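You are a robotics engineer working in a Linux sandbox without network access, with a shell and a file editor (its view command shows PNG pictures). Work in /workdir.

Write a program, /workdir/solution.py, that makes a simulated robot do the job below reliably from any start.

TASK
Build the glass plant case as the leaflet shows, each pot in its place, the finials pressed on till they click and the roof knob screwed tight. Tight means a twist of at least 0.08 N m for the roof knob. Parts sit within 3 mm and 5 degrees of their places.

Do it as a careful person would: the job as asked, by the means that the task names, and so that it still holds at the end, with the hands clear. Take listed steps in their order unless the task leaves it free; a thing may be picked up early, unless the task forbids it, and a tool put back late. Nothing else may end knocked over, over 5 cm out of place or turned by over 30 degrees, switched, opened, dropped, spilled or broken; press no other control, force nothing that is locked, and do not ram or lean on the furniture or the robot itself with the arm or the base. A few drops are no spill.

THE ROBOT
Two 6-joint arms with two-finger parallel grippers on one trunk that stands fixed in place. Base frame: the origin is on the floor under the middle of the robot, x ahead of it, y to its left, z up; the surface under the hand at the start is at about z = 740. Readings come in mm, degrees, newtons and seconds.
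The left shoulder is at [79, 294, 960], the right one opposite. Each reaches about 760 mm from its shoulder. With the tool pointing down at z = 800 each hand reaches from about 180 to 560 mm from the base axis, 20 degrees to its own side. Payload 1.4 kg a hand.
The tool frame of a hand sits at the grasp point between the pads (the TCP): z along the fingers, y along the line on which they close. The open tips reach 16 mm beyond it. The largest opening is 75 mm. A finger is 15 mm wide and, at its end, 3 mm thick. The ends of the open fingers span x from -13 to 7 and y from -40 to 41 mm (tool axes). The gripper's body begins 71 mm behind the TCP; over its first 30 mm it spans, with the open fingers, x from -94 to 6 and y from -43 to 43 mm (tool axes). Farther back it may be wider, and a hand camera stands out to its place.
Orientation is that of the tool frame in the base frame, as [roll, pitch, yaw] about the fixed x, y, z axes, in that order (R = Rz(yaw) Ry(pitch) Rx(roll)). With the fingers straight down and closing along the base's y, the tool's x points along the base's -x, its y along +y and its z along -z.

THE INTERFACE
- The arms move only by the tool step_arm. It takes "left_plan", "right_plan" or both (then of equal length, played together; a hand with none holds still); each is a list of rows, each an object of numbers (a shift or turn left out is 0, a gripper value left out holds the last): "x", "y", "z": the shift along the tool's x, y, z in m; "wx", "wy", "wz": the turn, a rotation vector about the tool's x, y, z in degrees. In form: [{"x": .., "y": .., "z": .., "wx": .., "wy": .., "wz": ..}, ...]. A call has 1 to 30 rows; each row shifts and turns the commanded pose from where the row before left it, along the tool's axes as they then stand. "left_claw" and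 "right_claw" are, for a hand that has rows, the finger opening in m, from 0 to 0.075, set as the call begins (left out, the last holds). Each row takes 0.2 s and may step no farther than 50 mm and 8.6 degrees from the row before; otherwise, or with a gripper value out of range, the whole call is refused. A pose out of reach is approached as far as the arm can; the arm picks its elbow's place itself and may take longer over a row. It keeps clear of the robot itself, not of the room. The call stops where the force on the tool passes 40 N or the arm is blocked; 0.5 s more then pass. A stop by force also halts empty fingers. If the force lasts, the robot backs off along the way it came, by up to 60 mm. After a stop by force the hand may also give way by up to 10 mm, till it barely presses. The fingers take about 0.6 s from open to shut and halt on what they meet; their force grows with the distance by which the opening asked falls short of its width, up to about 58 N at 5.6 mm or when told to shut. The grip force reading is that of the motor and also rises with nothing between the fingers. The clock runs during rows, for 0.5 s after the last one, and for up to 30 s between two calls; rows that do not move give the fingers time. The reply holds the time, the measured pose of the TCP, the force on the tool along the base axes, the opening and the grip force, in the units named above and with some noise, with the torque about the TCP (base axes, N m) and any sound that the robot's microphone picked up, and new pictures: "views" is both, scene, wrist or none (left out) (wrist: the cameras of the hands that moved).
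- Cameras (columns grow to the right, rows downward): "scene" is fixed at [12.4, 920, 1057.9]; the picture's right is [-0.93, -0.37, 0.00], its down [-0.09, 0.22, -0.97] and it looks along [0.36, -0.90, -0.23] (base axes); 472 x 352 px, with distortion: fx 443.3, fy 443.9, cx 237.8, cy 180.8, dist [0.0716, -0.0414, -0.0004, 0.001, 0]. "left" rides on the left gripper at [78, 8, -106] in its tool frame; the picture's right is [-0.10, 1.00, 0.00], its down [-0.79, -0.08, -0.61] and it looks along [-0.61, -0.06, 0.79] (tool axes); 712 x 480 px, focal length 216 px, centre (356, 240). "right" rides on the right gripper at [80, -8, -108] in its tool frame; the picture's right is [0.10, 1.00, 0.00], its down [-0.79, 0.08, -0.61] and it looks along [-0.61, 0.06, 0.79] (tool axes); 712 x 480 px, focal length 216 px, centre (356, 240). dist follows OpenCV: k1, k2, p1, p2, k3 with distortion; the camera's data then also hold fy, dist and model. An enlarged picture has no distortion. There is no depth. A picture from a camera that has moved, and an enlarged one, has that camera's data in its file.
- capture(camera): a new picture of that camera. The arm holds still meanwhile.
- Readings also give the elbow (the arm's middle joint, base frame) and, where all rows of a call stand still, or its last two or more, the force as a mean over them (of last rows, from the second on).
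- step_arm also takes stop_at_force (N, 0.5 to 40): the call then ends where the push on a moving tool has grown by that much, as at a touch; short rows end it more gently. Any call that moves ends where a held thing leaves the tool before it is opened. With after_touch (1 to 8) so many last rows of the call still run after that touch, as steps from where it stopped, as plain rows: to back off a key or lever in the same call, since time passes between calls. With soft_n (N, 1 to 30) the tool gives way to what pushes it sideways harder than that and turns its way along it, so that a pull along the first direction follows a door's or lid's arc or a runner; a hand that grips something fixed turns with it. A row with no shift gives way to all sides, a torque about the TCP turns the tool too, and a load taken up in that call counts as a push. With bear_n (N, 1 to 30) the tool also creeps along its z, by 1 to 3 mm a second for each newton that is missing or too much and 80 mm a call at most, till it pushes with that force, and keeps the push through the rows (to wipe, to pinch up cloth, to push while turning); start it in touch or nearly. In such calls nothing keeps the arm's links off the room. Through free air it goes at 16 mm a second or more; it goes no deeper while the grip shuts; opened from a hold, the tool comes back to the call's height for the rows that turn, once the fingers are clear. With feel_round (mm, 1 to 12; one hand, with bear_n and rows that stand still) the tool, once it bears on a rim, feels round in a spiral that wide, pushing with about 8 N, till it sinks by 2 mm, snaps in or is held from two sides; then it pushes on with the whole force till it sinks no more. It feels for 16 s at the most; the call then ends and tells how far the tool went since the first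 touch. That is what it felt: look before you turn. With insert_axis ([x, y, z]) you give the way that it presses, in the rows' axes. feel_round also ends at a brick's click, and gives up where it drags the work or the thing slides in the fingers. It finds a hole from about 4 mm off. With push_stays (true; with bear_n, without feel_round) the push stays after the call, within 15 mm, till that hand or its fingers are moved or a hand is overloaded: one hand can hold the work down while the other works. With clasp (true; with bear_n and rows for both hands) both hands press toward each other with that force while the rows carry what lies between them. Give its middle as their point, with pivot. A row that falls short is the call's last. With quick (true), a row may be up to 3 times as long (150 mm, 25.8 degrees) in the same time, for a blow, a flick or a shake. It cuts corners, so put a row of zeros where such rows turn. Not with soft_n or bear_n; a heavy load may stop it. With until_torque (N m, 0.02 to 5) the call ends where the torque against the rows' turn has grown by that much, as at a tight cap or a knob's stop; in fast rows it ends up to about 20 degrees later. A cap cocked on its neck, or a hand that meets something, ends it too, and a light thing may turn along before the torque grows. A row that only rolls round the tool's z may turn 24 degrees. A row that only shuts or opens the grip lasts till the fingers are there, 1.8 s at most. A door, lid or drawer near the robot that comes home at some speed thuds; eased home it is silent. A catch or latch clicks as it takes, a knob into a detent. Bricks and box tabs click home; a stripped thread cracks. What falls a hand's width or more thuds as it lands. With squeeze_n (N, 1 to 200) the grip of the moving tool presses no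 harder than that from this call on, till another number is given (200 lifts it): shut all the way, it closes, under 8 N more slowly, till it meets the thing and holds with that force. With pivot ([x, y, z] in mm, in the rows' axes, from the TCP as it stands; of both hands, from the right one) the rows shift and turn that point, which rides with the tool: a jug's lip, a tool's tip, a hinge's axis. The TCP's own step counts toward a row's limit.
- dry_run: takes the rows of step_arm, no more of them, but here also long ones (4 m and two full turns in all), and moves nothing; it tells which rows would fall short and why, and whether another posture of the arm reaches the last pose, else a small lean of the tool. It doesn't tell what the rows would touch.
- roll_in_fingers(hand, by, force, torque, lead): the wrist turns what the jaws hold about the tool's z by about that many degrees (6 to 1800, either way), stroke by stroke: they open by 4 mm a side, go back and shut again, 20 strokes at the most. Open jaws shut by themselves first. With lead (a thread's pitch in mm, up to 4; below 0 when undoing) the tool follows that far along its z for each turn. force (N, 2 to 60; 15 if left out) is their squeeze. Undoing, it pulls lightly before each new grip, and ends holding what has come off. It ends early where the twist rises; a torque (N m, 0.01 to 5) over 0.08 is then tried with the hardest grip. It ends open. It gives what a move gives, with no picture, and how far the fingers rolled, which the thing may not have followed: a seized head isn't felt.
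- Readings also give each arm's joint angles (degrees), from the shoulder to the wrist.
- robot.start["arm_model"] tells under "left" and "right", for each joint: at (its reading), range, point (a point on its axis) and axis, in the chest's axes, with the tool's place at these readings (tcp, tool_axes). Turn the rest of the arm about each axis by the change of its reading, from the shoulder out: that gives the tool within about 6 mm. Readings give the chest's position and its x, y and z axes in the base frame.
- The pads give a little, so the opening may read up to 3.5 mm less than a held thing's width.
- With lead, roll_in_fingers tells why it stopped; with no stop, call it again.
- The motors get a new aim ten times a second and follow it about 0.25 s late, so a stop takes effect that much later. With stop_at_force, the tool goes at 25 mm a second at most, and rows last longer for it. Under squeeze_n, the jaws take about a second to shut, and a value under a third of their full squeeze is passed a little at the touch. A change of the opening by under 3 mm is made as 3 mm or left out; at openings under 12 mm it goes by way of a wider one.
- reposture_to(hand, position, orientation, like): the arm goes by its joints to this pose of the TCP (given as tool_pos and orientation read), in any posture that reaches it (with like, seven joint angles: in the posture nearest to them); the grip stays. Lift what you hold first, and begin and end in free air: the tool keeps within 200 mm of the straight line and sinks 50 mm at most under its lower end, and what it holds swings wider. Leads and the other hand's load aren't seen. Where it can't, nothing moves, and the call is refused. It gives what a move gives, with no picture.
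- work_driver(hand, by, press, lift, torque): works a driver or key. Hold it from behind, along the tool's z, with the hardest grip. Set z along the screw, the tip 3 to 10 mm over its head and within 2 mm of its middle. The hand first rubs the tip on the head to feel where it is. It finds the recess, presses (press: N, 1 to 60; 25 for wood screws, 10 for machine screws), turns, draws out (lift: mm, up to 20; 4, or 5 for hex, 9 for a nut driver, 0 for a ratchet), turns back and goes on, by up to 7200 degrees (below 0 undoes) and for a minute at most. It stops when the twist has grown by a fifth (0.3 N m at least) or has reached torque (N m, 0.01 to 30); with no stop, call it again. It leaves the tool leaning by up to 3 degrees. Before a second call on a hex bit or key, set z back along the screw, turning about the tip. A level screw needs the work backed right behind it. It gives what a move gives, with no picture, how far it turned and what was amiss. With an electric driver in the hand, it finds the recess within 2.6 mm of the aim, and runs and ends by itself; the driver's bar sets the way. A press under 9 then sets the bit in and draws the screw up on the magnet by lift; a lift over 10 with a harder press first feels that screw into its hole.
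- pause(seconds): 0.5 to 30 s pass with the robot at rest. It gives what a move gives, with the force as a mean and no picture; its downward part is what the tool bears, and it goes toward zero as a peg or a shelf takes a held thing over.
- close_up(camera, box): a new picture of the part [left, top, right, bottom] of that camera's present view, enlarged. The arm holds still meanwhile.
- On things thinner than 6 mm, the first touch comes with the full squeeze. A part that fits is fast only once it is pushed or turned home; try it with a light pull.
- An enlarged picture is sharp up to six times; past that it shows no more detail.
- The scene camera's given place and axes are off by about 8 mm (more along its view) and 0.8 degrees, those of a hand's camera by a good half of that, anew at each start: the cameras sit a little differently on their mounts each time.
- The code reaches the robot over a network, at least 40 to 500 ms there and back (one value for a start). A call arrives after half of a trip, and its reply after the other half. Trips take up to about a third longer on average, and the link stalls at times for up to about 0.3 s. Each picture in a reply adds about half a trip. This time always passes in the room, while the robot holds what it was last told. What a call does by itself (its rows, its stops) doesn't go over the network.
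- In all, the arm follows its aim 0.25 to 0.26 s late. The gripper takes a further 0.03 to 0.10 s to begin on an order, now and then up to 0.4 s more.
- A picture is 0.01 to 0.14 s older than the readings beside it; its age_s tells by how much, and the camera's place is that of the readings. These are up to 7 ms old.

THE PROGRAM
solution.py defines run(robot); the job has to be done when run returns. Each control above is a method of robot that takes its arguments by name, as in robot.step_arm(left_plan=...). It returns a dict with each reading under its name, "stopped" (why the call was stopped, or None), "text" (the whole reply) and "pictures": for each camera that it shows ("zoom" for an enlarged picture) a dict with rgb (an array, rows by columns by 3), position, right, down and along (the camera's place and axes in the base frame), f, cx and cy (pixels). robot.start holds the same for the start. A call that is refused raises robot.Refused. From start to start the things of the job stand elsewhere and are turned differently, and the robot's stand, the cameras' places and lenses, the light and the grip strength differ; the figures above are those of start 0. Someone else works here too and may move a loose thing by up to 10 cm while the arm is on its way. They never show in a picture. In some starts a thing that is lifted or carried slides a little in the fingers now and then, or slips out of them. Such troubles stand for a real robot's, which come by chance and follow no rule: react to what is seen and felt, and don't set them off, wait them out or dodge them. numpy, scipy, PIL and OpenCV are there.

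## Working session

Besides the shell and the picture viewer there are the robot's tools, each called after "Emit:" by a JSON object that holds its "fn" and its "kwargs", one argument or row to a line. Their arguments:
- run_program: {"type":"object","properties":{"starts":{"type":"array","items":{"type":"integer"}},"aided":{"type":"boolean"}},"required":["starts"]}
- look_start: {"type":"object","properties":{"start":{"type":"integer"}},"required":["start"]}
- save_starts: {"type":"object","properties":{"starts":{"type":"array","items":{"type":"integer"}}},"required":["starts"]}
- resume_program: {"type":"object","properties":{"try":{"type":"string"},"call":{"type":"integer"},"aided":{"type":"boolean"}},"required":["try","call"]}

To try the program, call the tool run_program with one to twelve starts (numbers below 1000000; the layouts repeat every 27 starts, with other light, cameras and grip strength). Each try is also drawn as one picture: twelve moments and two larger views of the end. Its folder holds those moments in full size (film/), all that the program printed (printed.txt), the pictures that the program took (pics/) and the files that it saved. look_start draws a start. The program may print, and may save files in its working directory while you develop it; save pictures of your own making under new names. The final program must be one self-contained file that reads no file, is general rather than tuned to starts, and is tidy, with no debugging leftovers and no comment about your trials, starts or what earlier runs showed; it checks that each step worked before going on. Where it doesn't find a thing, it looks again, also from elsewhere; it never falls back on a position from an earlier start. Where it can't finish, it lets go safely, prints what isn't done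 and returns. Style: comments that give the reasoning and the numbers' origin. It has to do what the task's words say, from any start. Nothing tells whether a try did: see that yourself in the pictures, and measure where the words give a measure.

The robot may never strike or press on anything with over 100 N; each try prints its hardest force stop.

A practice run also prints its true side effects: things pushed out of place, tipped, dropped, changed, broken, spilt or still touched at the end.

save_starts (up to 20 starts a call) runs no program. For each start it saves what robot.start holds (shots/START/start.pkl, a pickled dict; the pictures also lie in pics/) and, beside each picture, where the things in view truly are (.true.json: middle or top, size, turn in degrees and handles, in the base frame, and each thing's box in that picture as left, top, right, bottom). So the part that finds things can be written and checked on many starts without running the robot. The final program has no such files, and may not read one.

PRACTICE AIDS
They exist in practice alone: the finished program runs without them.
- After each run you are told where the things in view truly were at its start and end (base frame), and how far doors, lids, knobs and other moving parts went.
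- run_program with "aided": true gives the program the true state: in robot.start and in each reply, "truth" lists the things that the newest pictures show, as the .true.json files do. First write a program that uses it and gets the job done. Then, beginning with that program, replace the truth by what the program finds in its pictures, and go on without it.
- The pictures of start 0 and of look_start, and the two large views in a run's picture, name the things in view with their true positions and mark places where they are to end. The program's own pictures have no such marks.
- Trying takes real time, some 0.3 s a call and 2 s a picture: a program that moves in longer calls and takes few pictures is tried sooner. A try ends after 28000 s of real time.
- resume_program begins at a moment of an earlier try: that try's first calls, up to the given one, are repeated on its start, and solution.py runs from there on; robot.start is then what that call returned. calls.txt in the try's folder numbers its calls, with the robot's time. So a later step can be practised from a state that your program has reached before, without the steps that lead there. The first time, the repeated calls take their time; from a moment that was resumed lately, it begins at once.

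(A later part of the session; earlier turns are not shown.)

```bash
cd /workdir && cat dev/src/40_vision.py dev/src/42_search.py dev/src/45_calib.py
```

```text
# ---------------------------------------------------------------------------------------------
# Seeing: a part is found by laying its edges on the edges of a picture
# ---------------------------------------------------------------------------------------------

DIRECTIONS = 8  # edge directions told apart in the coarse search


class View:
    """One picture, with the camera's pose and the solids that may stand in its way."""

    def __init__(self, picture, pose, blockers=()):
        self.rgb = picture["rgb"]
        self.f = picture["f"]
        self.centre = np.array([picture["cx"], picture["cy"]]) - 0.5  # pixel 0 spans 0 to 1
        self.size = np.array(self.rgb.shape[1::-1])
        self.pose, self.eye = pose, pose[:3, 3]
        self.blockers = np.reshape(blockers, (-1, PLANES, 4))
        # The root evens out the contrast between dark and light parts.
        smooth = cv2.GaussianBlur(16 * np.sqrt(self.rgb.astype(np.float32) + 8), (0, 0), 0.9)
        dx, dy = (cv2.Sobel(smooth, -1, *order, scale=0.125) for order in ((1, 0), (0, 1)))
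        # Most pixels show no edge, so the median gradient is the camera's grain.
        grain = np.median(np.sqrt((dx[::4, ::4] ** 2 + dy[::4, ::4] ** 2).sum(-1)))
        self.faint = max(2.2 * grain, 1.5)
        # A dozen views are kept at once, so their maps are packed into small integers.
        self.gradients = [np.int16(128 * d) for d in (dx, dy)]
        self.distances = np.uint8([16 * np.sqrt(np.minimum(d, 250)) + 0.5 for d in self.distance_maps(dx, dy)])
        # Where the picture is burnt out, white on white shows no edge.
        grey = self.rgb.mean(2, dtype=np.float32)
        self.glare = cv2.erode(grey, np.ones((7, 7))) > max(0.92 * np.percentile(grey[::4, ::4], 99), 180)

    def distance_maps(self, dx, dy):
        """For each direction, the pixels to the nearest edge that runs about that way."""
        is_edge = cv2.Canny(np.int16(8 * dx), np.int16(8 * dy), 8 * self.faint, 14 * self.faint, L2gradient=True) > 0
        rows, columns = np.nonzero(is_edge)
        gx, gy = dx[rows, columns], dy[rows, columns]
        angle = 0.5 * np.arctan2(2 * (gx * gy).sum(1), (gx * gx - gy * gy).sum(1)) + np.pi / 2
        for k in range(DIRECTIONS):
            off = (angle / np.pi * DIRECTIONS - k + DIRECTIONS / 2) % DIRECTIONS
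            near = np.abs(off - DIRECTIONS / 2) < 0.95
            image = np.ones(is_edge.shape, np.uint8)
            image[rows[near], columns[near]] = 0
            yield cv2.distanceTransform(image, cv2.DIST_L2, 3)

    def behind(self, solids):
        """The same view, with more that may stand in its way."""
        other = copy.copy(self)
        other.blockers = np.concatenate([self.blockers, solids])
        return other

    def pixels(self, points):
        """Pixels of points in the camera's frame."""
        return points[..., :2] / np.maximum(points[..., 2:], 1e-3) * self.f + self.centre

    def inside(self, pixels, border=3):
        return ((pixels > border) & (pixels < self.size - 1 - border)).all(-1)

    def shows(self, points):
        """Which points are in the picture and not hidden. The blockers are grown a little, since
        they are only known to a millimetre or so."""
        local = apply(inverse(self.pose), points)
        shown = self.inside(self.pixels(local)) & (local[:, 2] > 20)
        shown[shown] = ~hidden(self.blockers, self.eye, points[shown], 0.8)
        return shown

    def colours(self, points):
        """Red, green and blue at those of the points that the picture shows."""
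        shown = self.shows(points)
        columns, rows = self.pixels(apply(inverse(self.pose), points[shown])).round().astype(int).T
        return shown, self.rgb[rows, columns] + 6.0  # so that black counts as grey

    def trace(self, T, edges):
        """Camera coordinates, pixels and picture directions of the edges of a part at T."""
        seen_from = inverse(self.pose) @ T
        points = apply(seen_from, edges[:, :3])
        along = edges[:, 3:] @ np.swapaxes(seen_from[..., :3, :3], -1, -2)
        across = along[..., :2] * points[..., 2:] - points[..., :2] * along[..., 2:]
        return points, self.pixels(points), across

    def edge_distance(self, pixels, directions):
        angle = np.arctan2(directions[..., 1], directions[..., 0])
        k = np.round(angle / np.pi * DIRECTIONS).astype(int) % DIRECTIONS
        at = np.clip(pixels + 0.5, 0, self.size - 1).astype(int)
        return (self.distances[k, at[..., 1], at[..., 0]] / np.float32(16)) ** 2

    def edge_offsets(self, pixels, normals, reach):
        """For each sample, the sub-pixel way along its normal to the likeliest edge, and whether
        there is one."""
        steps = np.arange(-reach - 1, reach + 1.1, 0.5)
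        at = (pixels[:, None] + steps[:, None] * normals[:, None]).astype(np.float32)
        dx, dy = (cv2.remap(d, at, None, cv2.INTER_CUBIC) / 128 for d in self.gradients)
        nx, ny = normals[:, 0, None, None], normals[:, 1, None, None]
        across, along = norm(dx * nx + dy * ny, axis=2), norm(dx * ny - dy * nx, axis=2)
        before, here, after = across[:, :-2], across[:, 1:-1], across[:, 2:]
        peak = (here >= before) & (here > after) & (here > self.faint) & (here > 1.7 * along[:, 1:-1])
        liking = peak * here / (here + 3 * self.faint) * np.exp(-1.5 * (steps[1:-1] / reach) ** 2)
        row, best = np.arange(len(pixels)), liking.argmax(1)
        a, b, c = before[row, best], here[row, best], after[row, best]
        return steps[best + 1] + 0.25 * (a - c) / np.minimum(a - 2 * b + c, -1e-6), peak[row, best]


def visible_edges(shape, T, view):
    """The edge samples of a shape at T which this view should show."""
    edges = shape.edges_from(place_of(inverse(T), view.eye))
    points, _, across = view.trace(T, edges)
    edges = edges[norm(across, axis=1) > 0.2 * points[:, 2]]  # not those seen end on
    return edges[view.shows(apply(T, edges[:, :3]))]


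def doubt_about(T, frame, spreads):
    """Columns of small motions of the pose T, in its own axes, for independent shifts along and
    turns about the axes of another frame."""
    relative = inverse(T) @ frame
    R, p = relative[:3, :3], relative[:3, 3]
    columns = np.zeros((6, 6))
    columns[:3, :3] = columns[3:, 3:] = R
    columns[:3, 3:] = np.radians(np.cross(p, R.T).T)
    return columns * spreads


def support(view, poses, edges, slack):
    """For each pose, the share of the samples that have an edge within about `slack` mm."""
    points, pixels, across = view.trace(poses, edges)
    allowed = np.maximum(slack * view.f / np.maximum(points[..., 2], 20), 1.8)
    near = np.maximum(1 - (view.edge_distance(pixels, across) / allowed) ** 2, 0)
    return np.where(view.inside(pixels) & (points[..., 2] > 20), near, 0.2).mean(-1)


def thinned(rows, count):
    return rows[np.linspace(0, len(rows) - 1, min(count, len(rows))).astype(int)]


def edge_slopes(view, T, edges):
    """Pixels and normals of edge samples, and how a small motion of T moves them along the normal."""
    points, pixels, across = view.trace(T, edges)
    normals = unit(np.c_[-across[:, 1], across[:, 0]])
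    pull = np.c_[normals, -(normals * points[:, :2]).sum(1) / points[:, 2]] * view.f / points[:, 2:]
    pull = pull @ view.pose[:3, :3].T @ T[:3, :3]
    return pixels, normals, np.c_[pull, np.radians(np.cross(edges[:, :3], pull))]


def settle_roughly(shape, guess, root, views):
    """Random search with a shrinking tolerance, so that no nearby wrong edge holds the fit.
    A pose is guess @ from_vector(root @ u), with u of unit spread. Gives the best few u."""
    sets = [(view, thinned(visible_edges(shape, guess, view), 110)) for view in views]
    sets = [(view, edges) for view, edges in sets if len(edges) > 5]
    if not sets:
        return np.zeros((1, 6))
    moves = np.vstack([edge_slopes(view, guess, edges)[2] @ root * view.trace(guess, edges)[0][:, 2:]
                       / view.f for view, edges in sets])  # mm per unit of u
    stiffness = moves.T @ moves / len(moves)
    slack = max(0.6 * np.sqrt(np.trace(stiffness)), 0.6)
    rng = np.random.default_rng(0)
    u = np.vstack([np.zeros(6), 1.2 * rng.standard_normal((900, 6))])
    while True:
        poses = guess @ from_vector(u @ root.T)
        score = sum(len(edges) * support(view, poses, edges, slack) for view, edges in sets)
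        u = u[np.argsort(0.004 * (u ** 2).sum(1) - score / len(moves))]
        if slack <= 0.6:
            return u[:1]
        slack = max(0.55 * slack, 0.6)
        step = np.linalg.cholesky(np.linalg.inv(8 * stiffness / slack ** 2 + 3 * np.eye(6)))
        u = np.vstack([u[:25], np.repeat(u[:25], 16, 0) + rng.standard_normal((400, 6)) @ step.T])


class Fit:
    """A fitted pose. `share` of the visible edge samples (`count` of them) lie on picture edges;
    `information` is what the pictures alone tell about the pose, `spread` what doubt is left."""

    def __init__(self, pose, share=0.0, count=0, information=None, spread=None, surprise=0.0):
        self.pose, self.share, self.count = pose, share, count
        self.information, self.spread, self.surprise = information, spread, surprise

    def good(self, share=0.5, count=25):
        return self.share >= share and self.count >= count and self.surprise < 5


def fit_pose(shape, guess, doubt, views, rough=True):
    """The pose near `guess` at which the shape's edges lie best on the views' edges. The columns
    of `doubt` say how the guess may be wrong."""
    root = np.linalg.cholesky(doubt @ doubt.T + 1e-6 * np.eye(6))
    u = settle_roughly(shape, guess, root, views)[0] if rough else np.zeros(6)
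    for reach in (5, 3.5, 2.5, 2):
        T = guess @ from_vector(root @ u)
        matches, total = [], 0
        for view in views:
            edges = visible_edges(shape, T, view)
            if len(edges):
                pixels, normals, _ = edge_slopes(view, T, edges)
                offsets, found = view.edge_offsets(pixels, normals, reach)
                matches.append((view, edges[found], (pixels + offsets[:, None] * normals)[found]))
                total += (found | ~view.glare[tuple(pixels.round().astype(int).T[::-1])]).sum()
        if sum(len(edges) for _, edges, _ in matches) < 6:
            return Fit(guess)
        for _ in range(3):
            T = guess @ from_vector(root @ u)
            misses, slopes = [], []
            for view, edges, targets in matches:
                pixels, normals, slope = edge_slopes(view, T, edges)
                misses.append(((pixels - targets) * normals).sum(1))
                slopes.append(slope)
            miss, slope = np.concatenate(misses), np.vstack(slopes)
            # Neighbouring samples err together, so each counts as good to only 1.2 pixels.
            weight = 1 / (1 + (miss / (0.3 * reach)) ** 2) / 1.2 ** 2
            information = slope.T @ (slope * weight[:, None])
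            stiffness = root.T @ information @ root + np.eye(6)
            u = u - np.linalg.solve(stiffness, root.T @ slope.T @ (weight * miss) + u)
    count = int((np.abs(miss) < 1.1).sum())
    spread = np.sqrt(np.diag(root @ np.linalg.inv(stiffness) @ root.T))
    return Fit(guess @ from_vector(root @ u), count / total, count, information, spread, norm(u))


def plan_edges(shape, stance):
    """Sparse edges for the coarse search: what shows from above, at a few heights only."""
    edges = moved_edges(stance, shape.edges_from(place_of(inverse(stance), (0, 0, 600))))
    edges[:, 2] = 6 * np.round(edges[:, 2] / 6)
    return thinned(edges[np.isin(edges[:, 2], thinned(np.sort(edges[:, 2]), 9))], 70)


def shares(rgb):
    return rgb / rgb.sum(-1, keepdims=True)


def outline_colours(shape, T, view, *depths):
    """The colours so many mm inside the outline of a turned shape; grey if none of that shows."""
    eye = place_of(inverse(T), view.eye)
    edges = shape.turned.outline(eye)
    inwards = unit(np.cross(edges[:, 3:], edges[:, :3] - eye))
    inwards *= np.sign((inwards * (shape.middle - edges[:, :3])).sum(1, keepdims=True))
    rgb = view.colours(apply(T, np.vstack([edges[:, :3] + depth * inwards for depth in depths])))[1]
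    return rgb if len(rgb) else np.ones((1, 3))


def brassiness(shape, T, view):
    """Up to 1 for what looks like a brass part. Wood has nearly the same colour, but it is matt,
    and its colour goes on outside the outline."""
    hue = norm(np.median(shares(outline_colours(shape, T, view, 2)), 0) - BRASS)
    dark, light = np.percentile(outline_colours(shape, T, view, 1.5, 3, 4.5, 6).sum(1), (10, 90))
    around = np.mean(norm(shares(outline_colours(shape, T, view, -4)) - BRASS, axis=1) < 0.08)
    return np.clip([1.5 - 5 * hue, 0.4 + np.log(light / dark), 1.3 - around], 0.3, 1).prod()


class Search:
    """Maps of a part of the table, made from some views, in which things are looked for."""

    CELL = 4.0

    def __init__(self, views, slack=5.0, middle=(470, 40), half=(370, 680)):
        self.views, self.slack = views, slack
        steps = [np.arange(m - h, m + h, self.CELL) for m, h in zip(middle, half)]
        self.cells = np.stack(np.meshgrid(*steps, [TABLE], indexing="ij"), -1)[:, :, 0]
        self.size = self.cells.shape[:2]
        self.shown = {}  # for each height and view, which cells it shows

    def edge_map(self, z, heading, slope):
        """For each cell, how near to it the views show an edge of this height and direction."""
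        total = np.full(np.prod(self.size), 0.02, np.float32)  # an unseen cell counts a little
        weight = np.full(len(total), 0.1, np.float32)
        cells = self.cells.reshape(-1, 3) + (0, 0, z)
        if z not in self.shown:
            self.shown[z] = [view.shows(cells) for view in self.views]
        for view, shown in zip(self.views, map(np.flatnonzero, self.shown[z])):
            points = apply(inverse(view.pose), cells[shown]).astype(np.float32)
            allowed = np.maximum(self.slack * view.f / norm(points, axis=1), 1.8)
            along = (turn(Z_AXIS, heading) @ turn(Y_AXIS, -slope))[:3, 0] @ view.pose[:3, :3]
            across = along[:2] * points[:, 2:] - points[:, :2] * along[2]
            total[shown] += np.maximum(1 - (view.edge_distance(view.pixels(points), across) / allowed) ** 2, 0)
            weight[shown] += 1
        return (total / weight).reshape(self.size)

    def places(self, edges, yaws, count, liking=1.0):
        """The best few distinct poses on the table for a set of edges."""
        peaks, step, edge_map = [], 180 / DIRECTIONS, functools.cache(self.edge_map)
        for yaw in yaws:
            score = np.zeros(self.size, np.float32)
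            for x, y, z, *along in moved_edges(turn(Z_AXIS, yaw), edges):
                dx, dy, dz = np.multiply(along, -1 if along[2] < 0 else 1)
                slope = 30 * round(np.degrees(np.arcsin(min(dz, 1))) / 30)
                heading = step * round(np.degrees(np.arctan2(dy, dx)) / step)
                heading = 0 if slope == 90 else heading % (360 if slope else 180)
                (i0, i1), (j0, j1) = ((max(k, 0), n + min(k, 0)) for k, n in
                                      zip((round(x / self.CELL), round(y / self.CELL)), self.size))
                if i0 < i1 and j0 < j1:
                    rows, columns = (slice(n - b, n - a) for n, a, b in zip(self.size, (i0, j0), (i1, j1)))
                    score[rows, columns] += edge_map(round(z), heading, slope)[i0:i1, j0:j1]
            score *= liking
            score[score < cv2.dilate(score, np.ones((7, 7)))] = 0
            for index in np.argpartition(-score, count, axis=None)[:count]:
                peaks.append((score.flat[index], *self.cells.reshape(-1, 3)[index, :2], yaw))
        chosen = []
        for score, x, y, yaw in sorted(peaks, reverse=True):
            turns = [abs(wrapped(yaw - c)) for a, b, c in chosen if np.hypot(x - a, y - b) < 16]
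            if score > 0 and len(chosen) < count and len(turns) < 3 and min(turns, default=90) > 20:
                chosen.append((x, y, yaw))
        return [flat_pose(x, y, TABLE, yaw) for x, y, yaw in chosen]

    def colour_maps(self, z):
        """For each view, the colour of each cell at this height; NaN where it isn't shown."""
        maps = np.full((len(self.views), np.prod(self.size), 3), np.nan, np.float32)
        for colours, view in zip(maps, self.views):
            shown, found = view.colours(self.cells.reshape(-1, 3) + (0, 0, z))
            colours[shown] = shares(found)
        return maps.reshape(-1, *self.size, 3)

    def brass(self, z):
        """How much yellower than its surroundings each cell is at this height."""
        maps = self.colour_maps(z)
        yellow = np.minimum(maps[..., 0], 1.25 * maps[..., 1]) - maps[..., 2]
        mean = np.nansum(yellow, 0) / np.maximum(np.isfinite(yellow).sum(0), 1)
        mean = mean.astype(np.float32)
        # Opening with a square wider than a finial or the knob leaves only their surroundings.
        around = cv2.morphologyEx(mean, cv2.MORPH_OPEN, np.ones((11, 11)))
        return cv2.GaussianBlur(mean - around, (0, 0), 1.0)

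    def mat(self):
        """The corners of the work mat, anticlockwise. Its colour is the commonest on the table."""
        maps = self.colour_maps(0)
        middle = (np.abs(self.cells[..., :2] - (480, 50)) < (170, 350)).all(-1)
        plain = np.zeros(self.size, np.uint8)
        for colours in maps:
            if np.isfinite(colours[middle]).sum() > 6000:
                plain |= norm(colours - np.nanmedian(colours[middle], 0), axis=-1) < 0.03
        _, labels, stats, _ = cv2.connectedComponentsWithStats(cv2.erode(plain, np.ones((3, 3))))
        largest = 1 + stats[1:, cv2.CC_STAT_AREA].argmax()
        return cv2.convexHull(self.cells[labels == largest][:, :2].astype(np.float32))[:, 0].astype(float)


class Calibration:
    """Fits both arms' errors, and the plinth's place, to what the hands' cameras have seen."""

    def __init__(self, models):
        self.models = models
        self.sightings = {hand: [] for hand in models}
        self.fingers = {hand: [] for hand in models}
        self.plinth = shift(z=TABLE)

    @staticmethod
    def whitener(fit, floor):
        """Turns a miss of the fitted pose into units of its doubt."""
        doubt = np.linalg.inv(fit.information + 1e-4 * np.eye(6)) + floor @ floor.T
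        return np.linalg.inv(np.linalg.cholesky(doubt))

    def add_fingers(self, hand, view, fit):
        self.fingers[hand].append((inverse(view.pose) @ fit.pose, self.whitener(fit, 0.1 * np.eye(6))))

    def add_sighting(self, hand, q, view, fit):
        if not any(self.sightings.values()):
            self.plinth = flat_pose(*fit.pose[:2, 3], TABLE, yaw_of(fit.pose))
        # The model leaves about half a millimetre and 0.15 degrees unexplained at the tool.
        floor = doubt_about(fit.pose, self.models[hand].true_pose(q), [0.5, 0.5, 0.5, 0.15, 0.15, 0.15])
        self.sightings[hand].append((q, inverse(view.pose) @ fit.pose, self.whitener(fit, floor)))

    def misses(self, hand, errors):
        model = self.models[hand]
        model.errors = errors
        out = [errors / model.SPREAD]
        for seen, whitener in self.fingers[hand]:
            out.append(whitener @ to_vector(model.mount() @ seen))
        if self.sightings[hand]:
            q, seen, whiteners = map(np.array, zip(*self.sightings[hand]))
            found = model.true_pose(q) @ model.mount() @ seen
            miss = (whiteners @ to_vector(inverse(found) @ self.plinth)[..., None])[..., 0]
            # A sighting that disagrees with the rest (a false fit, a plinth that moved) fades out.
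            out.append((miss / (1 + (miss ** 2).sum(1, keepdims=True) / 25) ** 0.35).ravel())
        return np.concatenate(out)

    def solve(self):
        def misses(x):
            self.plinth = flat_pose(x[0], x[1], TABLE, x[2])
            return np.concatenate([self.misses(*pair) for pair in zip(self.models, x[3:].reshape(2, -1))])

        start = np.concatenate([self.plinth[:2, 3], [yaw_of(self.plinth)]]
                               + [model.errors for model in self.models.values()])
        misses(least_squares(misses, start, x_scale="jac", ftol=1e-3, max_nfev=12).x)
```

```bash
cd /workdir && cat dev/src/50_arm.py dev/src/60_bench.py
```

```text
# ---------------------------------------------------------------------------------------------
# Moving and looking with one arm
# ---------------------------------------------------------------------------------------------

class Trouble(Exception):
    """A step did not work out."""


def camera_pose(picture):
    T = shift(*picture["position"])
    axes = np.array([picture["right"], picture["down"], picture["along"]]).T
    T[:3, :3] = Rotation.from_matrix(axes).as_matrix()
    return T


class Arm:
    """Poses given to and by this class are true poses; joint angles are readings."""

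    def __init__(self, robot, hand):
        self.robot, self.hand = robot, hand
        self.side = 1 if hand == "left" else -1
        self.kin = Kinematics(robot.start["arm_model"][hand], np.array(robot.start["chest position"]))
        self.held_width = 0.0  # what the fingers read when they closed on their load
        self.clicked = False
        self.note(robot.start)
        mount = inverse(self.kin.forward(self.q)) @ camera_pose(robot.start["pictures"][hand])
        self.model = ArmModel(self.kin, mount)
        self.aim = self.kin.forward(self.q)  # the commanded pose, in the readings' terms
        self.sag = np.zeros(3)  # how far off its command the tool last came to rest in free air
        self.parked = False

    def note(self, reply):
        read = shift(*reply[self.hand + "_tool_pos"])
        read[:3, :3] = Rotation.from_euler("xyz", reply[self.hand + "_orientation"], degrees=True).as_matrix()
        self.q = self.kin.joints_for(read)
        self.width = reply[self.hand + "_width"]
        self.force = np.array(reply[self.hand + "_ft_force"])
        self.twist = reply[self.hand + "_ft_torque"][2]
        self.clicked |= any(sound in reply["text"] for sound in ("snap", "click"))
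        self.reply = reply

    def resync(self):
        """After the robot has changed the command by itself, that is taken to be where the tool is."""
        self.aim = self.kin.forward(self.q)

    @property
    def slipped(self):
        return self.width < max(self.held_width - 5, self.held_width / 2)

    @property
    def pose(self):
        return self.model.true_pose(self.q)

    def joints_for(self, T):
        return self.model.joints_for(T)

    def play(self, rows, opening=None, **options):
        """Sends rows of (shift in mm, turn in degrees). Says whether the robot stopped them."""
        keys = ("x", "y", "z", "wx", "wy", "wz")
        plan = [dict(zip(keys, map(float, np.multiply(row, [1e-3] * 3 + [1] * 3)))) for row in rows]
        if opening is not None:
            options[self.hand + "_claw"] = float(np.clip(opening, 0, 75)) / 1000
        for first in range(0, len(plan), 30):
            self.note(self.robot.step_arm(**{self.hand + "_plan": plan[first:first + 30]}, **options))
            if self.reply["stopped"] or "out of reach" in self.reply["text"]:  # either ends the call
                self.resync()
                break
        else:
            self.aim = functools.reduce(np.matmul, from_vector(rows), self.aim)
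        if self.slipped:
            raise Trouble("the %s hand lost its load" % self.hand)
        return bool(self.reply["stopped"])

    def follow(self, postures, stride=40.0, wait=0, **options):
        """Passes through these postures, at up to `stride` mm a row, easing in and out, after
        `wait` rows at rest."""
        corners = np.vstack([self.kin.joints_for(self.aim), postures])
        fine = np.vstack([np.linspace(a, b, 12, endpoint=False) for a, b in zip(corners, corners[1:])]
                         + [corners[-1:]])
        poses = self.kin.forward(fine)
        distance, angle = gap(poses[:-1], poses[1:])
        way = np.r_[0, np.cumsum(np.maximum(distance, 5.5 * angle))] / stride
        count = int(np.ceil(way[-1] + 1.0)) if way[-1] > 0.3 else 1
        speeds = np.minimum(np.minimum(np.arange(count), np.arange(count)[::-1]) / 2 + 0.5, 1)
        marks = np.r_[0, np.cumsum(speeds)] / speeds.sum() * way[-1]
        poses = self.kin.forward(np.transpose([np.interp(marks, way, joint) for joint in fine.T]))
        rows = np.pad(to_vector(inverse(poses[:-1]) @ poses[1:]), ((wait, 1), (0, 0)))
        return self.play(rows, **options)

    @property
    def aimed(self):
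        """Where the tool would be if nothing held it back."""
        return self.model.true_pose(self.kin.joints_for(self.aim))

    @property
    def lag(self):
        """How far the tool is held above its command."""
        return self.pose[2, 3] - self.aimed[2, 3]

    def slide(self, *goals, stride=25.0, **options):
        """Moves the command straight to each goal in turn."""
        poses = [between(A, B, np.linspace(0, 1, 2 + int(gap(A, B)[0] / 12))[1:])
                 for A, B in zip((self.aimed, *goals), goals)]
        return self.follow(self.joints_for(np.concatenate(poses)), stride, **options)

    def nudge(self, goal, point, share, down=0.0):
        """Changes the command by a share of what the tool lacks to the goal, turning about a point
        of the tool frame, and takes it `down` besides."""
        here = shift(*place_of(self.pose, point))
        miss = to_vector(inverse(here) @ goal @ inverse(self.pose) @ here)
        return self.slide(raised(here @ from_vector(share * miss) @ inverse(here) @ self.aimed, -down), stride=12)

    def settle(self, goal, points=((0, 0, 0),), within=0.6):
        """Brings some points of the tool frame to where they are at the goal. The joints stick and
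        then slip by about a millimetre, so each correction takes only part of the miss."""
        free = self.force
        for _ in range(5):
            if norm((apply(goal, points) - apply(self.pose, points)) * [1, 1, 0.5], axis=1).max() < within:
                break
            before = self.aimed
            if self.nudge(goal, np.mean(points, 0), 0.7) or norm(self.force - free) > 13:
                self.slide(before)  # it has met something, and is not to lean on that
                break
        self.sag = np.clip((self.pose - self.aimed)[:3, 3], -3, 3)

    def set_fingers(self, opening, **options):
        self.play([np.zeros(6)], opening, **options)

    def picture(self, box):
        return self.robot.close_up(camera=self.hand, box=[float(side) for side in box])["pictures"]["zoom"]

    def view(self, point=None, radius=0.0, box=None):
        """A new picture: whole, or enlarged to a box of pixels or to `radius` mm round a point."""
        whole = self.robot.start["pictures"][self.hand]
        size = np.array(whole["rgb"].shape[1::-1], float)
        if point is not None:
            seen = place_of(inverse(self.pose @ self.model.mount()), point)
            depth = max(seen[2], 30)
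            half = size / 2 * np.clip(2 * radius * whole["f"] / depth / size[1], 1 / 6, 1)
            middle = np.clip(seen[:2] / depth * whole["f"] + size / 2, half, size - half)
            box = (*(middle - half), *(middle + half))
        picture = self.picture(box or (0, 0, *size))
        return View(picture, self.pose @ self.model.mount(), hand_solids(self.width) @ inverse(self.pose))


# ---------------------------------------------------------------------------------------------
# What stands on the table, and how the arms get about without touching it
# ---------------------------------------------------------------------------------------------

NOWHERE = shift(z=-2000)  # where a thing is kept while its place is not known


def footprint(points):
    """The same points, brought down to just above the table."""
    return points * [1, 1, 0] + [0, 0, TABLE + 5]


class Thing:
    """A part or a holder. Its pose is kept relative to `base`: a holder, the plinth or an arm."""

    def __init__(self, name, kind, local=NOWHERE, base=None):
        self.name, self.kind, self.shape = name, kind, kind.shape
        self.local, self.base = local, base

    @property
    def pose(self):
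        return self.base.pose @ self.local if self.base else self.local

    @property
    def middle(self):
        return place_of(self.pose, self.shape.middle)

    @property
    def lost(self):
        return self.pose[2, 3] < 0

    def put(self, pose, base=None):
        self.base = base
        self.local = inverse(base.pose) @ pose if base else pose

    def stance(self, pose):
        return min(self.kind.stances, key=lambda stance: abs(lean_of(stance) - lean_of(pose)))

    def lay(self, seen):
        """Notes that it lies on the table, in the stance nearest to how it was seen."""
        stance = self.stance(seen)
        yaw = bearing(seen[:, 2]) if lean_of(stance) > 45 else yaw_of(seen)
        foot = place_of(seen, self.shape.middle) - place_of(turn(Z_AXIS, yaw) @ stance, self.shape.middle)
        self.put(flat_pose(foot[0], foot[1], TABLE, yaw) @ stance)


class Bench:
    # The table (set low, since fingertips must come close to it), the arms' platform with their
    # feet and its mast, and a ceiling below what the mast carries.
    FIXED = [box(0, 2000, -2000, 2000, 0, TABLE - 3), box(-300, 176, -420, 420, 780, 850),
             block(55, 55, 850, 1010, 68, 300), block(55, 55, 850, 1010, 68, -300),
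             block(50, 50, 850, 2000, -50), block(2000, 2000, 1400, 2000)]
    PACE = np.array([7, 7, 6, 4, 4, 2.5])  # about how many mm the hand moves per degree of a joint

    def __init__(self, robot):
        self.arms = [Arm(robot, "left"), Arm(robot, "right")]
        self.barred = []  # further room that is kept out of
        self.mat = None  # its corners
        self.things = []
        self.plinth = self.add("plinth", PLINTH)
        self.rack, self.stand = self.add("pane rack", RACK), self.add("post stand", STAND)
        self.easel, self.frame = self.add("leaflet", EASEL), self.add("frame", FRAME)
        self.roof, self.grid = self.add("roof", ROOF), self.add("grid", GRID)
        self.knob = self.add("knob", KNOB)
        self.pots = [self.add("pot", POT) for _ in range(4)]
        self.finials = [self.add("finial", FINIAL) for _ in range(4)]
        self.posts = [self.add("post", POST, shift(x, 0, 5), self.stand) for x in (-69, -23, 23, 69)]
        self.panes = [self.add("pane", SHORT_PANE if y < 0 else LONG_PANE, shift(0, y, 5), self.rack)
                      for y in SLOTS]

    def add(self, *details):
        self.things.append(Thing(*details))
        return self.things[-1]

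    def carried(self, arm):
        return next((thing for thing in self.things if thing.base is arm), None)

    def family(self, thing):
        return [thing] + [other for other in self.things if other.base is thing]

    def solids(self, without=()):
        things = [thing for thing in self.things if thing not in without and not thing.lost]
        return np.concatenate([np.array(self.FIXED + self.barred)]
                              + [thing.shape.solids @ inverse(thing.pose) for thing in things])

    def blockers(self, without=()):
        """The solids that may hide one thing behind another."""
        things = [thing for thing in self.things if thing not in without and not thing.lost]
        return np.concatenate([self.FIXED[1:]] + [thing.shape.opaque @ inverse(thing.pose) for thing in things])

    def on_mat(self, points):
        """How far points lie inside the mat's outline."""
        corners = self.mat
        inwards = unit((np.roll(corners, -1, 0) - corners) @ [[0, 1], [-1, 0]])
        return (points[..., :2] @ inwards.T - (corners * inwards).sum(1)).min(-1)

    def hazard(self, points):
        """How likely a small round part is to be lost for good if it falls from these points: into
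        the case, or off the mat or out of reach, since it may bounce as far as it has fallen."""
        beside = depth_outside([PLINTH.shape.bounds @ inverse(self.plinth.pose)], footprint(points))
        inside = np.minimum(self.on_mat(points), 720 - points[..., 0])
        bounce = 10 + 0.6 * np.abs(points[..., 2] - TABLE)
        return np.exp(-np.maximum(beside, 0) / 20) + 0.6 * np.exp(-np.maximum(inside, 0) / bounce)

    def clearance(self, arm, q, width, solids, load=None):
        """For each posture, the least room between these solids and the hand, the forearm and a
        load (points in the tool frame), or between the hand and its own upper arm."""
        q = np.reshape(q, (-1, 6))
        if len(q) > 60:
            return np.concatenate([self.clearance(arm, some, width, solids, load)
                                   for some in np.array_split(q, 2)])
        spheres = hand_spheres(round(width), tuple(arm.model.given_mount[:3, 3]))
        if load is not None:
            spheres = np.vstack([spheres, np.c_[load, np.zeros(len(load))]])
        centres = apply(arm.model.true_pose(q), spheres[:, :3])
        links, points = arm.kin.links(q + arm.model.joint_errors(q)), arm.kin.points
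        shoulder, elbow, fourth = (place_of(links[j], points[j])[:, None] for j in (1, 2, 3))
        motor = place_of(links[3], points[4] - (46, 0, 0))[:, None]  # that of joint 5 stands out
        forearm = np.hstack([motor, fourth + np.linspace(0, 0.7, 4)[:, None] * (elbow - fourth)])
        along = np.clip(((centres - shoulder) * unit(elbow - shoulder)).sum(-1, keepdims=True), 0, 264)
        own = norm(centres - shoulder - along * unit(elbow - shoulder), axis=-1) - 36
        solids = np.concatenate([solids, [block(70, 70, 850, 1300, 75, -315 * arm.side)]])  # the parked arm
        room = np.minimum(depth_outside(solids, centres), own) - spheres[:, 3]
        return np.minimum(room.min(1), depth_outside(solids, forearm).min(1) - 44)

    @staticmethod
    def stopovers(arm, ends):
        """Postures that a way between two others is likely to need."""
        back = np.array([0, -1, 0, 1, 0, 0])  # this raises the wrist at any reach and keeps its pitch
        sides = []
        for q in ends:
            tool = arm.model.true_pose(q)
            near = arm.joints_for(np.concatenate([raised(tool, [40, 90, 150]), tool @ shift(z=[-50, -100])]))
            sides.append(np.vstack([q + np.outer(range(4, 45, 5), back), near, near + 10 * back, near + 20 * back]))
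        # Turning the hand while it is drawn in or stretched out gets it round things that it can't
        # pass over.
        rng = np.random.default_rng(0)
        first, last = (rng.choice(side, 130) for side in sides)
        middles = first + rng.uniform(0, 1, first.shape) * (last - first)
        middles += rng.uniform(-1, 1, first.shape) * [10, 8, 25, 25, 15, 15]
        return np.clip(np.vstack([*sides, middles]), *(arm.kin.limits + [3, -3]).T)

    @staticmethod
    def low_stopovers(arm, ends):
        """Postures for carrying a part low over the mat and for raising it only beside its goal."""
        rng = np.random.default_rng(0)
        part = np.clip(rng.uniform(-0.2, 1.5, (500, 1)), 0, 1)
        tools = arm.model.true_pose(ends[0] + part * (ends[1] - ends[0]))
        tools[:, :2, 3] += rng.normal(0, 70, (500, 2))
        top = max(arm.model.true_pose(ends)[:, 2, 3].max(), TABLE + 80)
        tools[:, 2, 3] = np.clip(rng.uniform(TABLE + 20, top + 15, 500), TABLE + 45, top)
        q = arm.joints_for(tools)
        return q[arm.kin.slack(q) > 3]

    def route(self, arm, goal, width):
        """Postures that lead to the goal with room to spare, or None. It is the shortest way in a
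        net of stopovers, whose links are only checked when they are about to be used. A small
        round part is carried where a fall would do least harm."""
        held = self.carried(arm)
        solids = self.solids([held])
        load = apply(held.local, held.shape.hull) if held else None
        ends = np.array([arm.q, goal])
        room = self.clearance(arm, ends, width, solids, load)
        if room[1] < -2 or arm.kin.slack(goal) < -1:
            return None

        def apart(a, b):
            return norm((a[:, None] - b) * self.PACE, axis=-1)

        def spare(q, ample=14):
            # A moving arm cuts corners by a centimetre, so the room must grow away from the ends.
            wanted = np.minimum((room + 0.06 * apart(q, ends)).min(1), ample) - 1
            return self.clearance(arm, q, width, solids, load) - wanted

        @functools.cache
        def tightest(a, b, ample):
            q = np.linspace(nodes[a], nodes[b], 3 + int(lengths[a, b] / 20))
            left = spare(q, ample)
            return left.min(), q[left.argmin()]

        rolls = held and held.kind.brass
        nodes = np.vstack([self.stopovers(arm, ends), self.low_stopovers(arm, ends) if rolls else ends[:0]])
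        nodes = np.vstack([ends, nodes[(arm.kin.slack(nodes) > -5) & (spare(nodes) > -2)]])
        lengths = efforts = apart(nodes, nodes)
        if rolls:
            spots = arm.model.true_pose(nodes)[:, :3, 3]
            efforts = lengths * (1 + 2 * sum(self.hazard(spots + part * (spots[:, None] - spots))
                                             for part in np.linspace(0, 1, 6)))
        for ample, allowance in [(25, 0)] * bool(held) + [(14, 0), (14, 5)]:  # a load may slide down
            costs = efforts + 25
            for _ in range(400):
                before = dijkstra(costs, indices=1, return_predecessors=True)[1]
                way = [0]
                while way[-1] not in (1, -9999):
                    way.append(before[way[-1]])
                if way[-1] != 1:
                    break
                blocked = [link for link in zip(way, way[1:]) if tightest(*link, ample)[0] < -allowance]
                if not blocked:
                    return nodes[way[1:]]
                for a, b in blocked:
                    costs[a, b] = costs[b, a] = np.inf
                    # Other links that pass near the same tight place are put off.
                    off = apart(nodes, tightest(a, b, ample)[1])
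                    costs += 0.05 * efforts.mean() * np.exp((lengths - off - off.T) / 10)
        return None

    def go(self, arm, *choices, opening=None):
        for _ in range(3):  # a move that grazes a joint's limit ends there, and is taken up again
            if gap(arm.pose, arm.aimed)[0] > 6:
                arm.resync()
            ways = (self.route(arm, arm.joints_for(tool), opening or arm.width) for tool in choices[:6])
            way = next((way for way in ways if way is not None), None)
            if way is None:
                break
            arm.parked = False
            if arm.follow(way, 36 if self.carried(arm) else 46, opening=opening):
                raise Trouble("the %s arm was stopped: %s" % (arm.hand, arm.reply["stopped"]))
            if gap(arm.kin.forward(way[-1]), arm.aim)[0] < 15:
                return
        raise Trouble("no free way for the %s arm" % arm.hand)

    def park(self, arm):
        """Out to its own side, where the other arm never comes."""
        if not arm.parked:
            self.go(arm, pointing((225, 510 * arm.side, 1010), 50 * arm.side))
            arm.parked = True

    def travel(self, arm, *choices, opening=None):
        """Goes to the first of these tool poses that there is a way to."""
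        for other in self.arms:
            if other is not arm:
                self.park(other)
        self.go(arm, *choices, opening=opening)

    def viewpoints(self, arm, point, distance, without=()):
        """Tool poses that the arm can take with a point about this far off in the clear part of
        its camera's view, the camera's places, and a cost for each."""
        turned, tilt, side, back = combinations(range(-90, 91, 30), range(-15, 61, 15), (-25, 0, 25),
                                                np.array([1, 1.35, 1.8, 2.4]) * (distance - 120))
        # The point is put 20 degrees off the fingers' line, where they hide least.
        tools = (pointing(point, bearing(point[:2] - arm.kin.base), tilt, side) @ turn(Z_AXIS, -turned)
                 @ shift(0.36 * (back + 108) - 80, 0, -back))
        q = arm.joints_for(tools)
        keep = np.flatnonzero(arm.kin.slack(q) > 4)
        keep = keep[self.clearance(arm, q[keep], arm.width, self.solids([self.carried(arm)])) > 16]
        eyes = place_of(tools[keep], arm.model.given_mount[:3, 3])
        slant = np.degrees(np.arccos(unit(eyes - point)[:, 2]))
        blockers = self.blockers(without)
        blocked = sum(hidden(blockers, point + (9 * a, 9 * b, 0), eyes, 2) for a, b in CORNERS)
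        return tools[keep], eyes, norm(eyes - point, axis=1) / distance + (slant / 60) ** 2 + 0.5 * blocked
```

```bash
cd /workdir && cat dev/src/65_survey.py
```

```text
# ---------------------------------------------------------------------------------------------
# Finding the things
# ---------------------------------------------------------------------------------------------

def table_doubt(T, view, slid, unsure=1.3, spun=None):
    """How a thing may be off: slid over the table by so many mm and spun by so many degrees, and
    seen from a camera whose pose is good to about `unsure` mm and 0.3 times as many degrees."""
    spun = 0.7 * slid if spun is None else spun
    return np.hstack([doubt_about(T, shift(*T[:3, 3]), [slid, slid, 0.7, 0, 0, spun]),
                      doubt_about(T, view.pose, unsure * np.array([1, 1, 1, 0.3, 0.3, 0.3]))])


def as_one(things):
    return Group([(thing.shape, inverse(things[0].pose) @ thing.pose) for thing in things])


class Survey(Bench):
    # Tool places (x, y, heading, tilt) from which the left hand sees its half of the table.
    SWEEP = ((300, 95, -25, 0), (370, 100, -20, 30), (300, 330, 0, 0), (400, 310, 0, 30),
             (290, 480, 15, 10), (380, 470, 0, 30))

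    def __init__(self, robot):
        super().__init__(robot)
        self.calibration = Calibration({arm.hand: arm.model for arm in self.arms})
        self.eyes = []  # from where it has looked in vain

    def sight_fingers(self, arm):
        """The fingers are a known shape at a known place in the tool frame: they tell how the
        camera truly sits."""
        for opening in (25, 75):
            arm.set_fingers(opening)
            view = View(arm.picture((236, 160, 476, 322)), arm.model.mount())
            doubt = doubt_about(np.eye(4), view.pose, ArmModel.SPREAD[ArmModel.MOUNT])
            fit = fit_pose(finger_shape(arm.width), np.eye(4), doubt, [view])
            if fit.good():
                self.calibration.add_fingers(arm.hand, view, fit)
        self.calibration.solve()

    def first_sight(self, arm):
        """Finds the plinth while the arm's readings may still be 6 degrees off."""
        shape = PLINTH.shape
        for y, tilt in ((40, 12), (130, 25), (-60, 12), (220, 15), (-30, 30)):
            self.travel(arm, pointing((310, y + 30 * arm.side, 990), -25 * arm.side, tilt))
            view = arm.view()
            search = Search([view], 9, (450, 50), (330, 420))
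            guesses = search.places(plan_edges(shape, np.eye(4)), range(0, 180, 5), 12)
            fits = [fit_pose(shape, T, table_doubt(T, view, 4, 8), [view]) for T in guesses]
            for fit in sorted(fits, key=lambda fit: -fit.share):
                if not fit.good(0.6, 200):
                    continue
                # The top frame has nearly the same outline, only lower.
                T = raised(fit.pose, 7)
                if fit.share > fit_pose(FRAME.shape, T, table_doubt(T, view, 8, 8), [view]).share:
                    return view, fit
        raise Trouble("the plinth was not found")

    def calibrate(self, arm):
        """Looks at the plinth from postures as unlike as may be, and fits the arm's errors, till
        the pictures come out as foreseen."""
        plinth = self.plinth
        self.sight_fingers(arm)
        view, fit = self.first_sight(arm)
        if not plinth.lost and abs(wrapped(yaw_of(fit.pose) - yaw_of(plinth.pose))) > 90:
            T = fit.pose @ turn(Z_AXIS, 180)
            fit = fit_pose(plinth.shape, T, table_doubt(T, view, 4, 8), [view], rough=False)
        used, foreseen = [], 0
        while len(used) < 12:
            if fit.good(0.55, 100):
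                foreseen = foreseen + 1 if gap(fit.pose, plinth.pose)[0] < 4 else 0
                self.calibration.add_sighting(arm.hand, arm.q, view, fit)
                self.calibration.solve()
                plinth.put(self.calibration.plinth)
            used.append(arm.q)
            if len(used) >= 6 and foreseen >= 2:
                return
            tools, _, cost = self.viewpoints(arm, plinth.middle, 290, [plinth])
            unlike = norm((arm.joints_for(tools)[:, None] - used) * [1, 1, 1, 1, 1.5, 0.6], axis=2).min(1)
            self.travel(arm, *tools[np.argsort(cost - unlike / 40)])
            view = arm.view(plinth.middle, 135)
            for unsure in (3, 7, 14):
                fit = fit_pose(plinth.shape, plinth.pose, table_doubt(plinth.pose, view, 1, unsure), [view])
                if fit.good(0.55, 100):
                    break
        raise Trouble("the %s arm's pictures do not agree with its readings" % arm.hand)

    def sweep(self, arm):
        arm.set_fingers(0)
        views = []
        for x, y, heading, tilt in self.SWEEP:
            self.travel(arm, pointing((x, y * arm.side, 1005), heading * arm.side, tilt))
            views.append(arm.view(box=(166, 4, 546, 260)))  # the part above the fingers
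        return views

    def look_at(self, point, radius, without=(), arms=None, like=None):
        """A picture of a point from a good place, not far from the posture `like` if one is given,
        and not from where it has looked in vain."""
        options = []
        for arm in arms or self.arms:
            tools, eyes, cost = self.viewpoints(arm, point, max(240, 150 + radius), without)
            way = norm((arm.joints_for(tools) - (arm.q if like is None else like)) * self.PACE, axis=1)
            cost += way / 700 + 0.2 * arm.parked + sum(np.exp(-norm(eyes - eye, axis=1) / 90) for eye in self.eyes)
            if len(cost):
                options.append((cost.min(), arm.side, arm, tools[np.argsort(cost)]))
        if not options:
            raise Trouble("there is no place to look from")
        _, _, arm, tools = min(options)
        self.travel(arm, *tools)
        return arm.view(point, radius)

    def judge(self, thing, guess, views, spun):
        """Fits a thing in the two views that should show most of it. Gives a merit (true ones
        reach 0.6 to 0.95), the pose and the colour within its outline."""
        family = self.family(thing) if thing is self.stand else [thing]  # the stand is dark, its posts white
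        shape, blockers = as_one(family), self.blockers(family)
        views = [view.behind(blockers) for view in views if view.shows(apply(guess, thing.shape.hull)).any()]
        views.sort(key=lambda view: -len(visible_edges(thing.shape, guess, view))
                   * (view.f / norm(view.eye - guess[:3, 3])) ** 1.5)
        unsure = 3 if thing.kind.brass else 1.3  # its dark rim can make brass look smaller, so farther
        fits = [fit_pose(shape, guess, table_doubt(guess, view, 4, unsure, spun), [view]) for view in views[:2]]
        if not fits:
            return 0.0, guess, None
        merit = np.mean([max(fit.share * min(fit.count / 20, 1) - 0.008 * fit.surprise ** 2, 0) for fit in fits])
        if thing.kind.brass:
            merit *= np.mean([brassiness(thing.shape, fit.pose, view) for fit, view in zip(fits, views)])
        colours = outline_colours(thing.shape, fits[0].pose, views[0], 2) if thing.kind is POT else np.ones((1, 3))
        return merit, fits[0].pose, np.median(shares(colours), 0)

    def guesses(self, thing, search, stances, count):
        """Where the search's views may show such a thing, best first."""
        kind, guesses = thing.kind, [(0.0, NOWHERE, None)]
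        others = self.solids()[len(self.FIXED + self.barred):]
        liking = self.on_mat(search.cells) > (5 if kind is POST else -75)  # the pale rim looks like a post
        liking &= depth_outside(others, search.cells + (0, 0, 12)) > 5
        liking &= search.cells[..., 0] > self.mat[:, 0].min() - 25  # beyond the table's rim is the floor
        if kind.brass:
            liking = liking * (np.clip(search.brass(9), 0, 0.15) + 0.02)
        step = int(np.clip(300 / thing.shape.radius, 2, 15))  # so that no edge is skipped by over 5 mm
        for stance in stances:
            lopsided = lean_of(stance) > 45 or self.family(thing)[1:]
            yaws = range(0, 360 if lopsided else 360 // kind.fold, step)
            if kind is EASEL:  # it faces the robot from behind the work
                liking &= (search.cells[..., 0] > self.plinth.pose[0, 3] + 70)
                liking &= (search.cells[..., 0] < self.mat[:, 0].min() + 540)
                yaws = range(-30, 31, step)
            for T in search.places(plan_edges(as_one(self.family(thing)), stance), yaws, count, liking):
                guesses.append(self.judge(thing, T @ stance, search.views, step))
        # The yellow pot passes for brass, but two things can't share a place.
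        guesses = [guess for guess in guesses
                   if kind is EASEL or depth_outside(others, apply(guess[1], thing.shape.hull)).min() > -5]
        return sorted(guesses, key=lambda guess: -guess[0])

    def find(self, things, search, stances):
        """Finds those of these alike things that are lost. A doubtful guess gets a close look."""
        missing = [thing for thing in things if thing.lost]
        kind, vain = things[0].kind, []
        for merit, pose, colour in self.guesses(missing[0], search, stances, 5 + len(missing) * (8 if kind.brass else 3)):
            middle = place_of(pose, kind.shape.middle)
            if not missing or merit < 0.3 or len(vain) > 3:
                break
            if any(norm(middle - other) < 14 for other in vain + [thing.middle for thing in self.things]):
                continue
            if merit < 0.7 and kind is not EASEL:
                view = self.look_at(middle, kind.shape.radius + 55).behind(self.blockers())
                closer = Search([view], 4, middle[:2], [kind.shape.radius + 30] * 2)
                merit, pose, colour = self.guesses(missing[0], closer, stances, 4)[0]
            if merit > 0.5:
                missing[0].colour = colour
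                missing.pop(0).lay(pose)
            else:
                vain.append(middle)
        return not missing

    def look_for(self, things, near, stances=None, spots=99):
        """Looks where the things were, from two sides, and then all over the mat."""
        low, high = self.mat.min(0), self.mat.max(0)
        grid = combinations(np.arange(low[0] + 70, 790, 170), np.linspace(low[1] + 70, high[1] - 70, 6)).T
        self.eyes = []
        for x, y in ([near[:2]] * 2 + sorted(grid, key=lambda spot: norm(spot - near[:2])))[:spots]:
            try:
                view = self.look_at(np.array([x, y, TABLE + 10]), 110 + things[0].shape.radius)
                search = Search([view.behind(self.blockers())], 5, (x, y), (260, 260))
                if self.find(things, search, stances or things[0].kind.stances):
                    self.eyes = []
                    return True
                self.eyes = [view.eye]
            except Trouble:
                continue
        return False

    def survey(self):
        # Nothing of the kit stands higher than the posts, except the leaflet at the back.
        self.barred = [box(0, 2000, -2000, 2000, 0, 900), box(600, 2000, -2000, 2000, 0, 1100)]
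        for arm in self.arms:
            self.calibrate(arm)
        search = Search([view.behind(self.blockers()) for arm in self.arms[::-1] for view in self.sweep(arm)])
        self.mat = search.mat()
        for things in ([self.rack], [self.stand], [self.easel], [self.frame], [self.roof], [self.grid],
                       self.pots, [self.knob], self.finials):
            usual = things[0].kind.stances[:1]
            if not self.find(things, search, usual) and things[0] is not self.easel:
                known = [thing.middle for thing in things if not thing.lost] or [self.plinth.middle]
                # A finial or the knob may be hidden for now, and is looked for again in its turn.
                if not self.look_for(things, np.mean(known, 0), usual) and not things[0].kind.brass:
                    raise Trouble("a %s was not found" % things[0].name)
        self.name_pots()
        # Other work lies beside the mat, none of it higher than a pot.
        across = np.concatenate([self.mat[:, 1]] + [apply(thing.pose, thing.shape.hull)[:, 1] + side
                                                    for thing in self.things if not thing.lost for side in (20, -20)])
        self.barred = [box(0, 2000, across.max() + 25, 2000, 0, TABLE + 70),
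                       box(0, 2000, across.min() - 25, -2000, 0, TABLE + 70)]

    def name_pots(self):
        """Shares out the four colours so that they fit best, which a colour cast does not upset."""
        names = min(itertools.permutations(POT_COLOURS), key=lambda names: sum(
            norm(pot.colour - POT_COLOURS[name]) ** 2 for pot, name in zip(self.pots, names)))
        for pot, name in zip(self.pots, names):
            pot.name = name + " pot"
```

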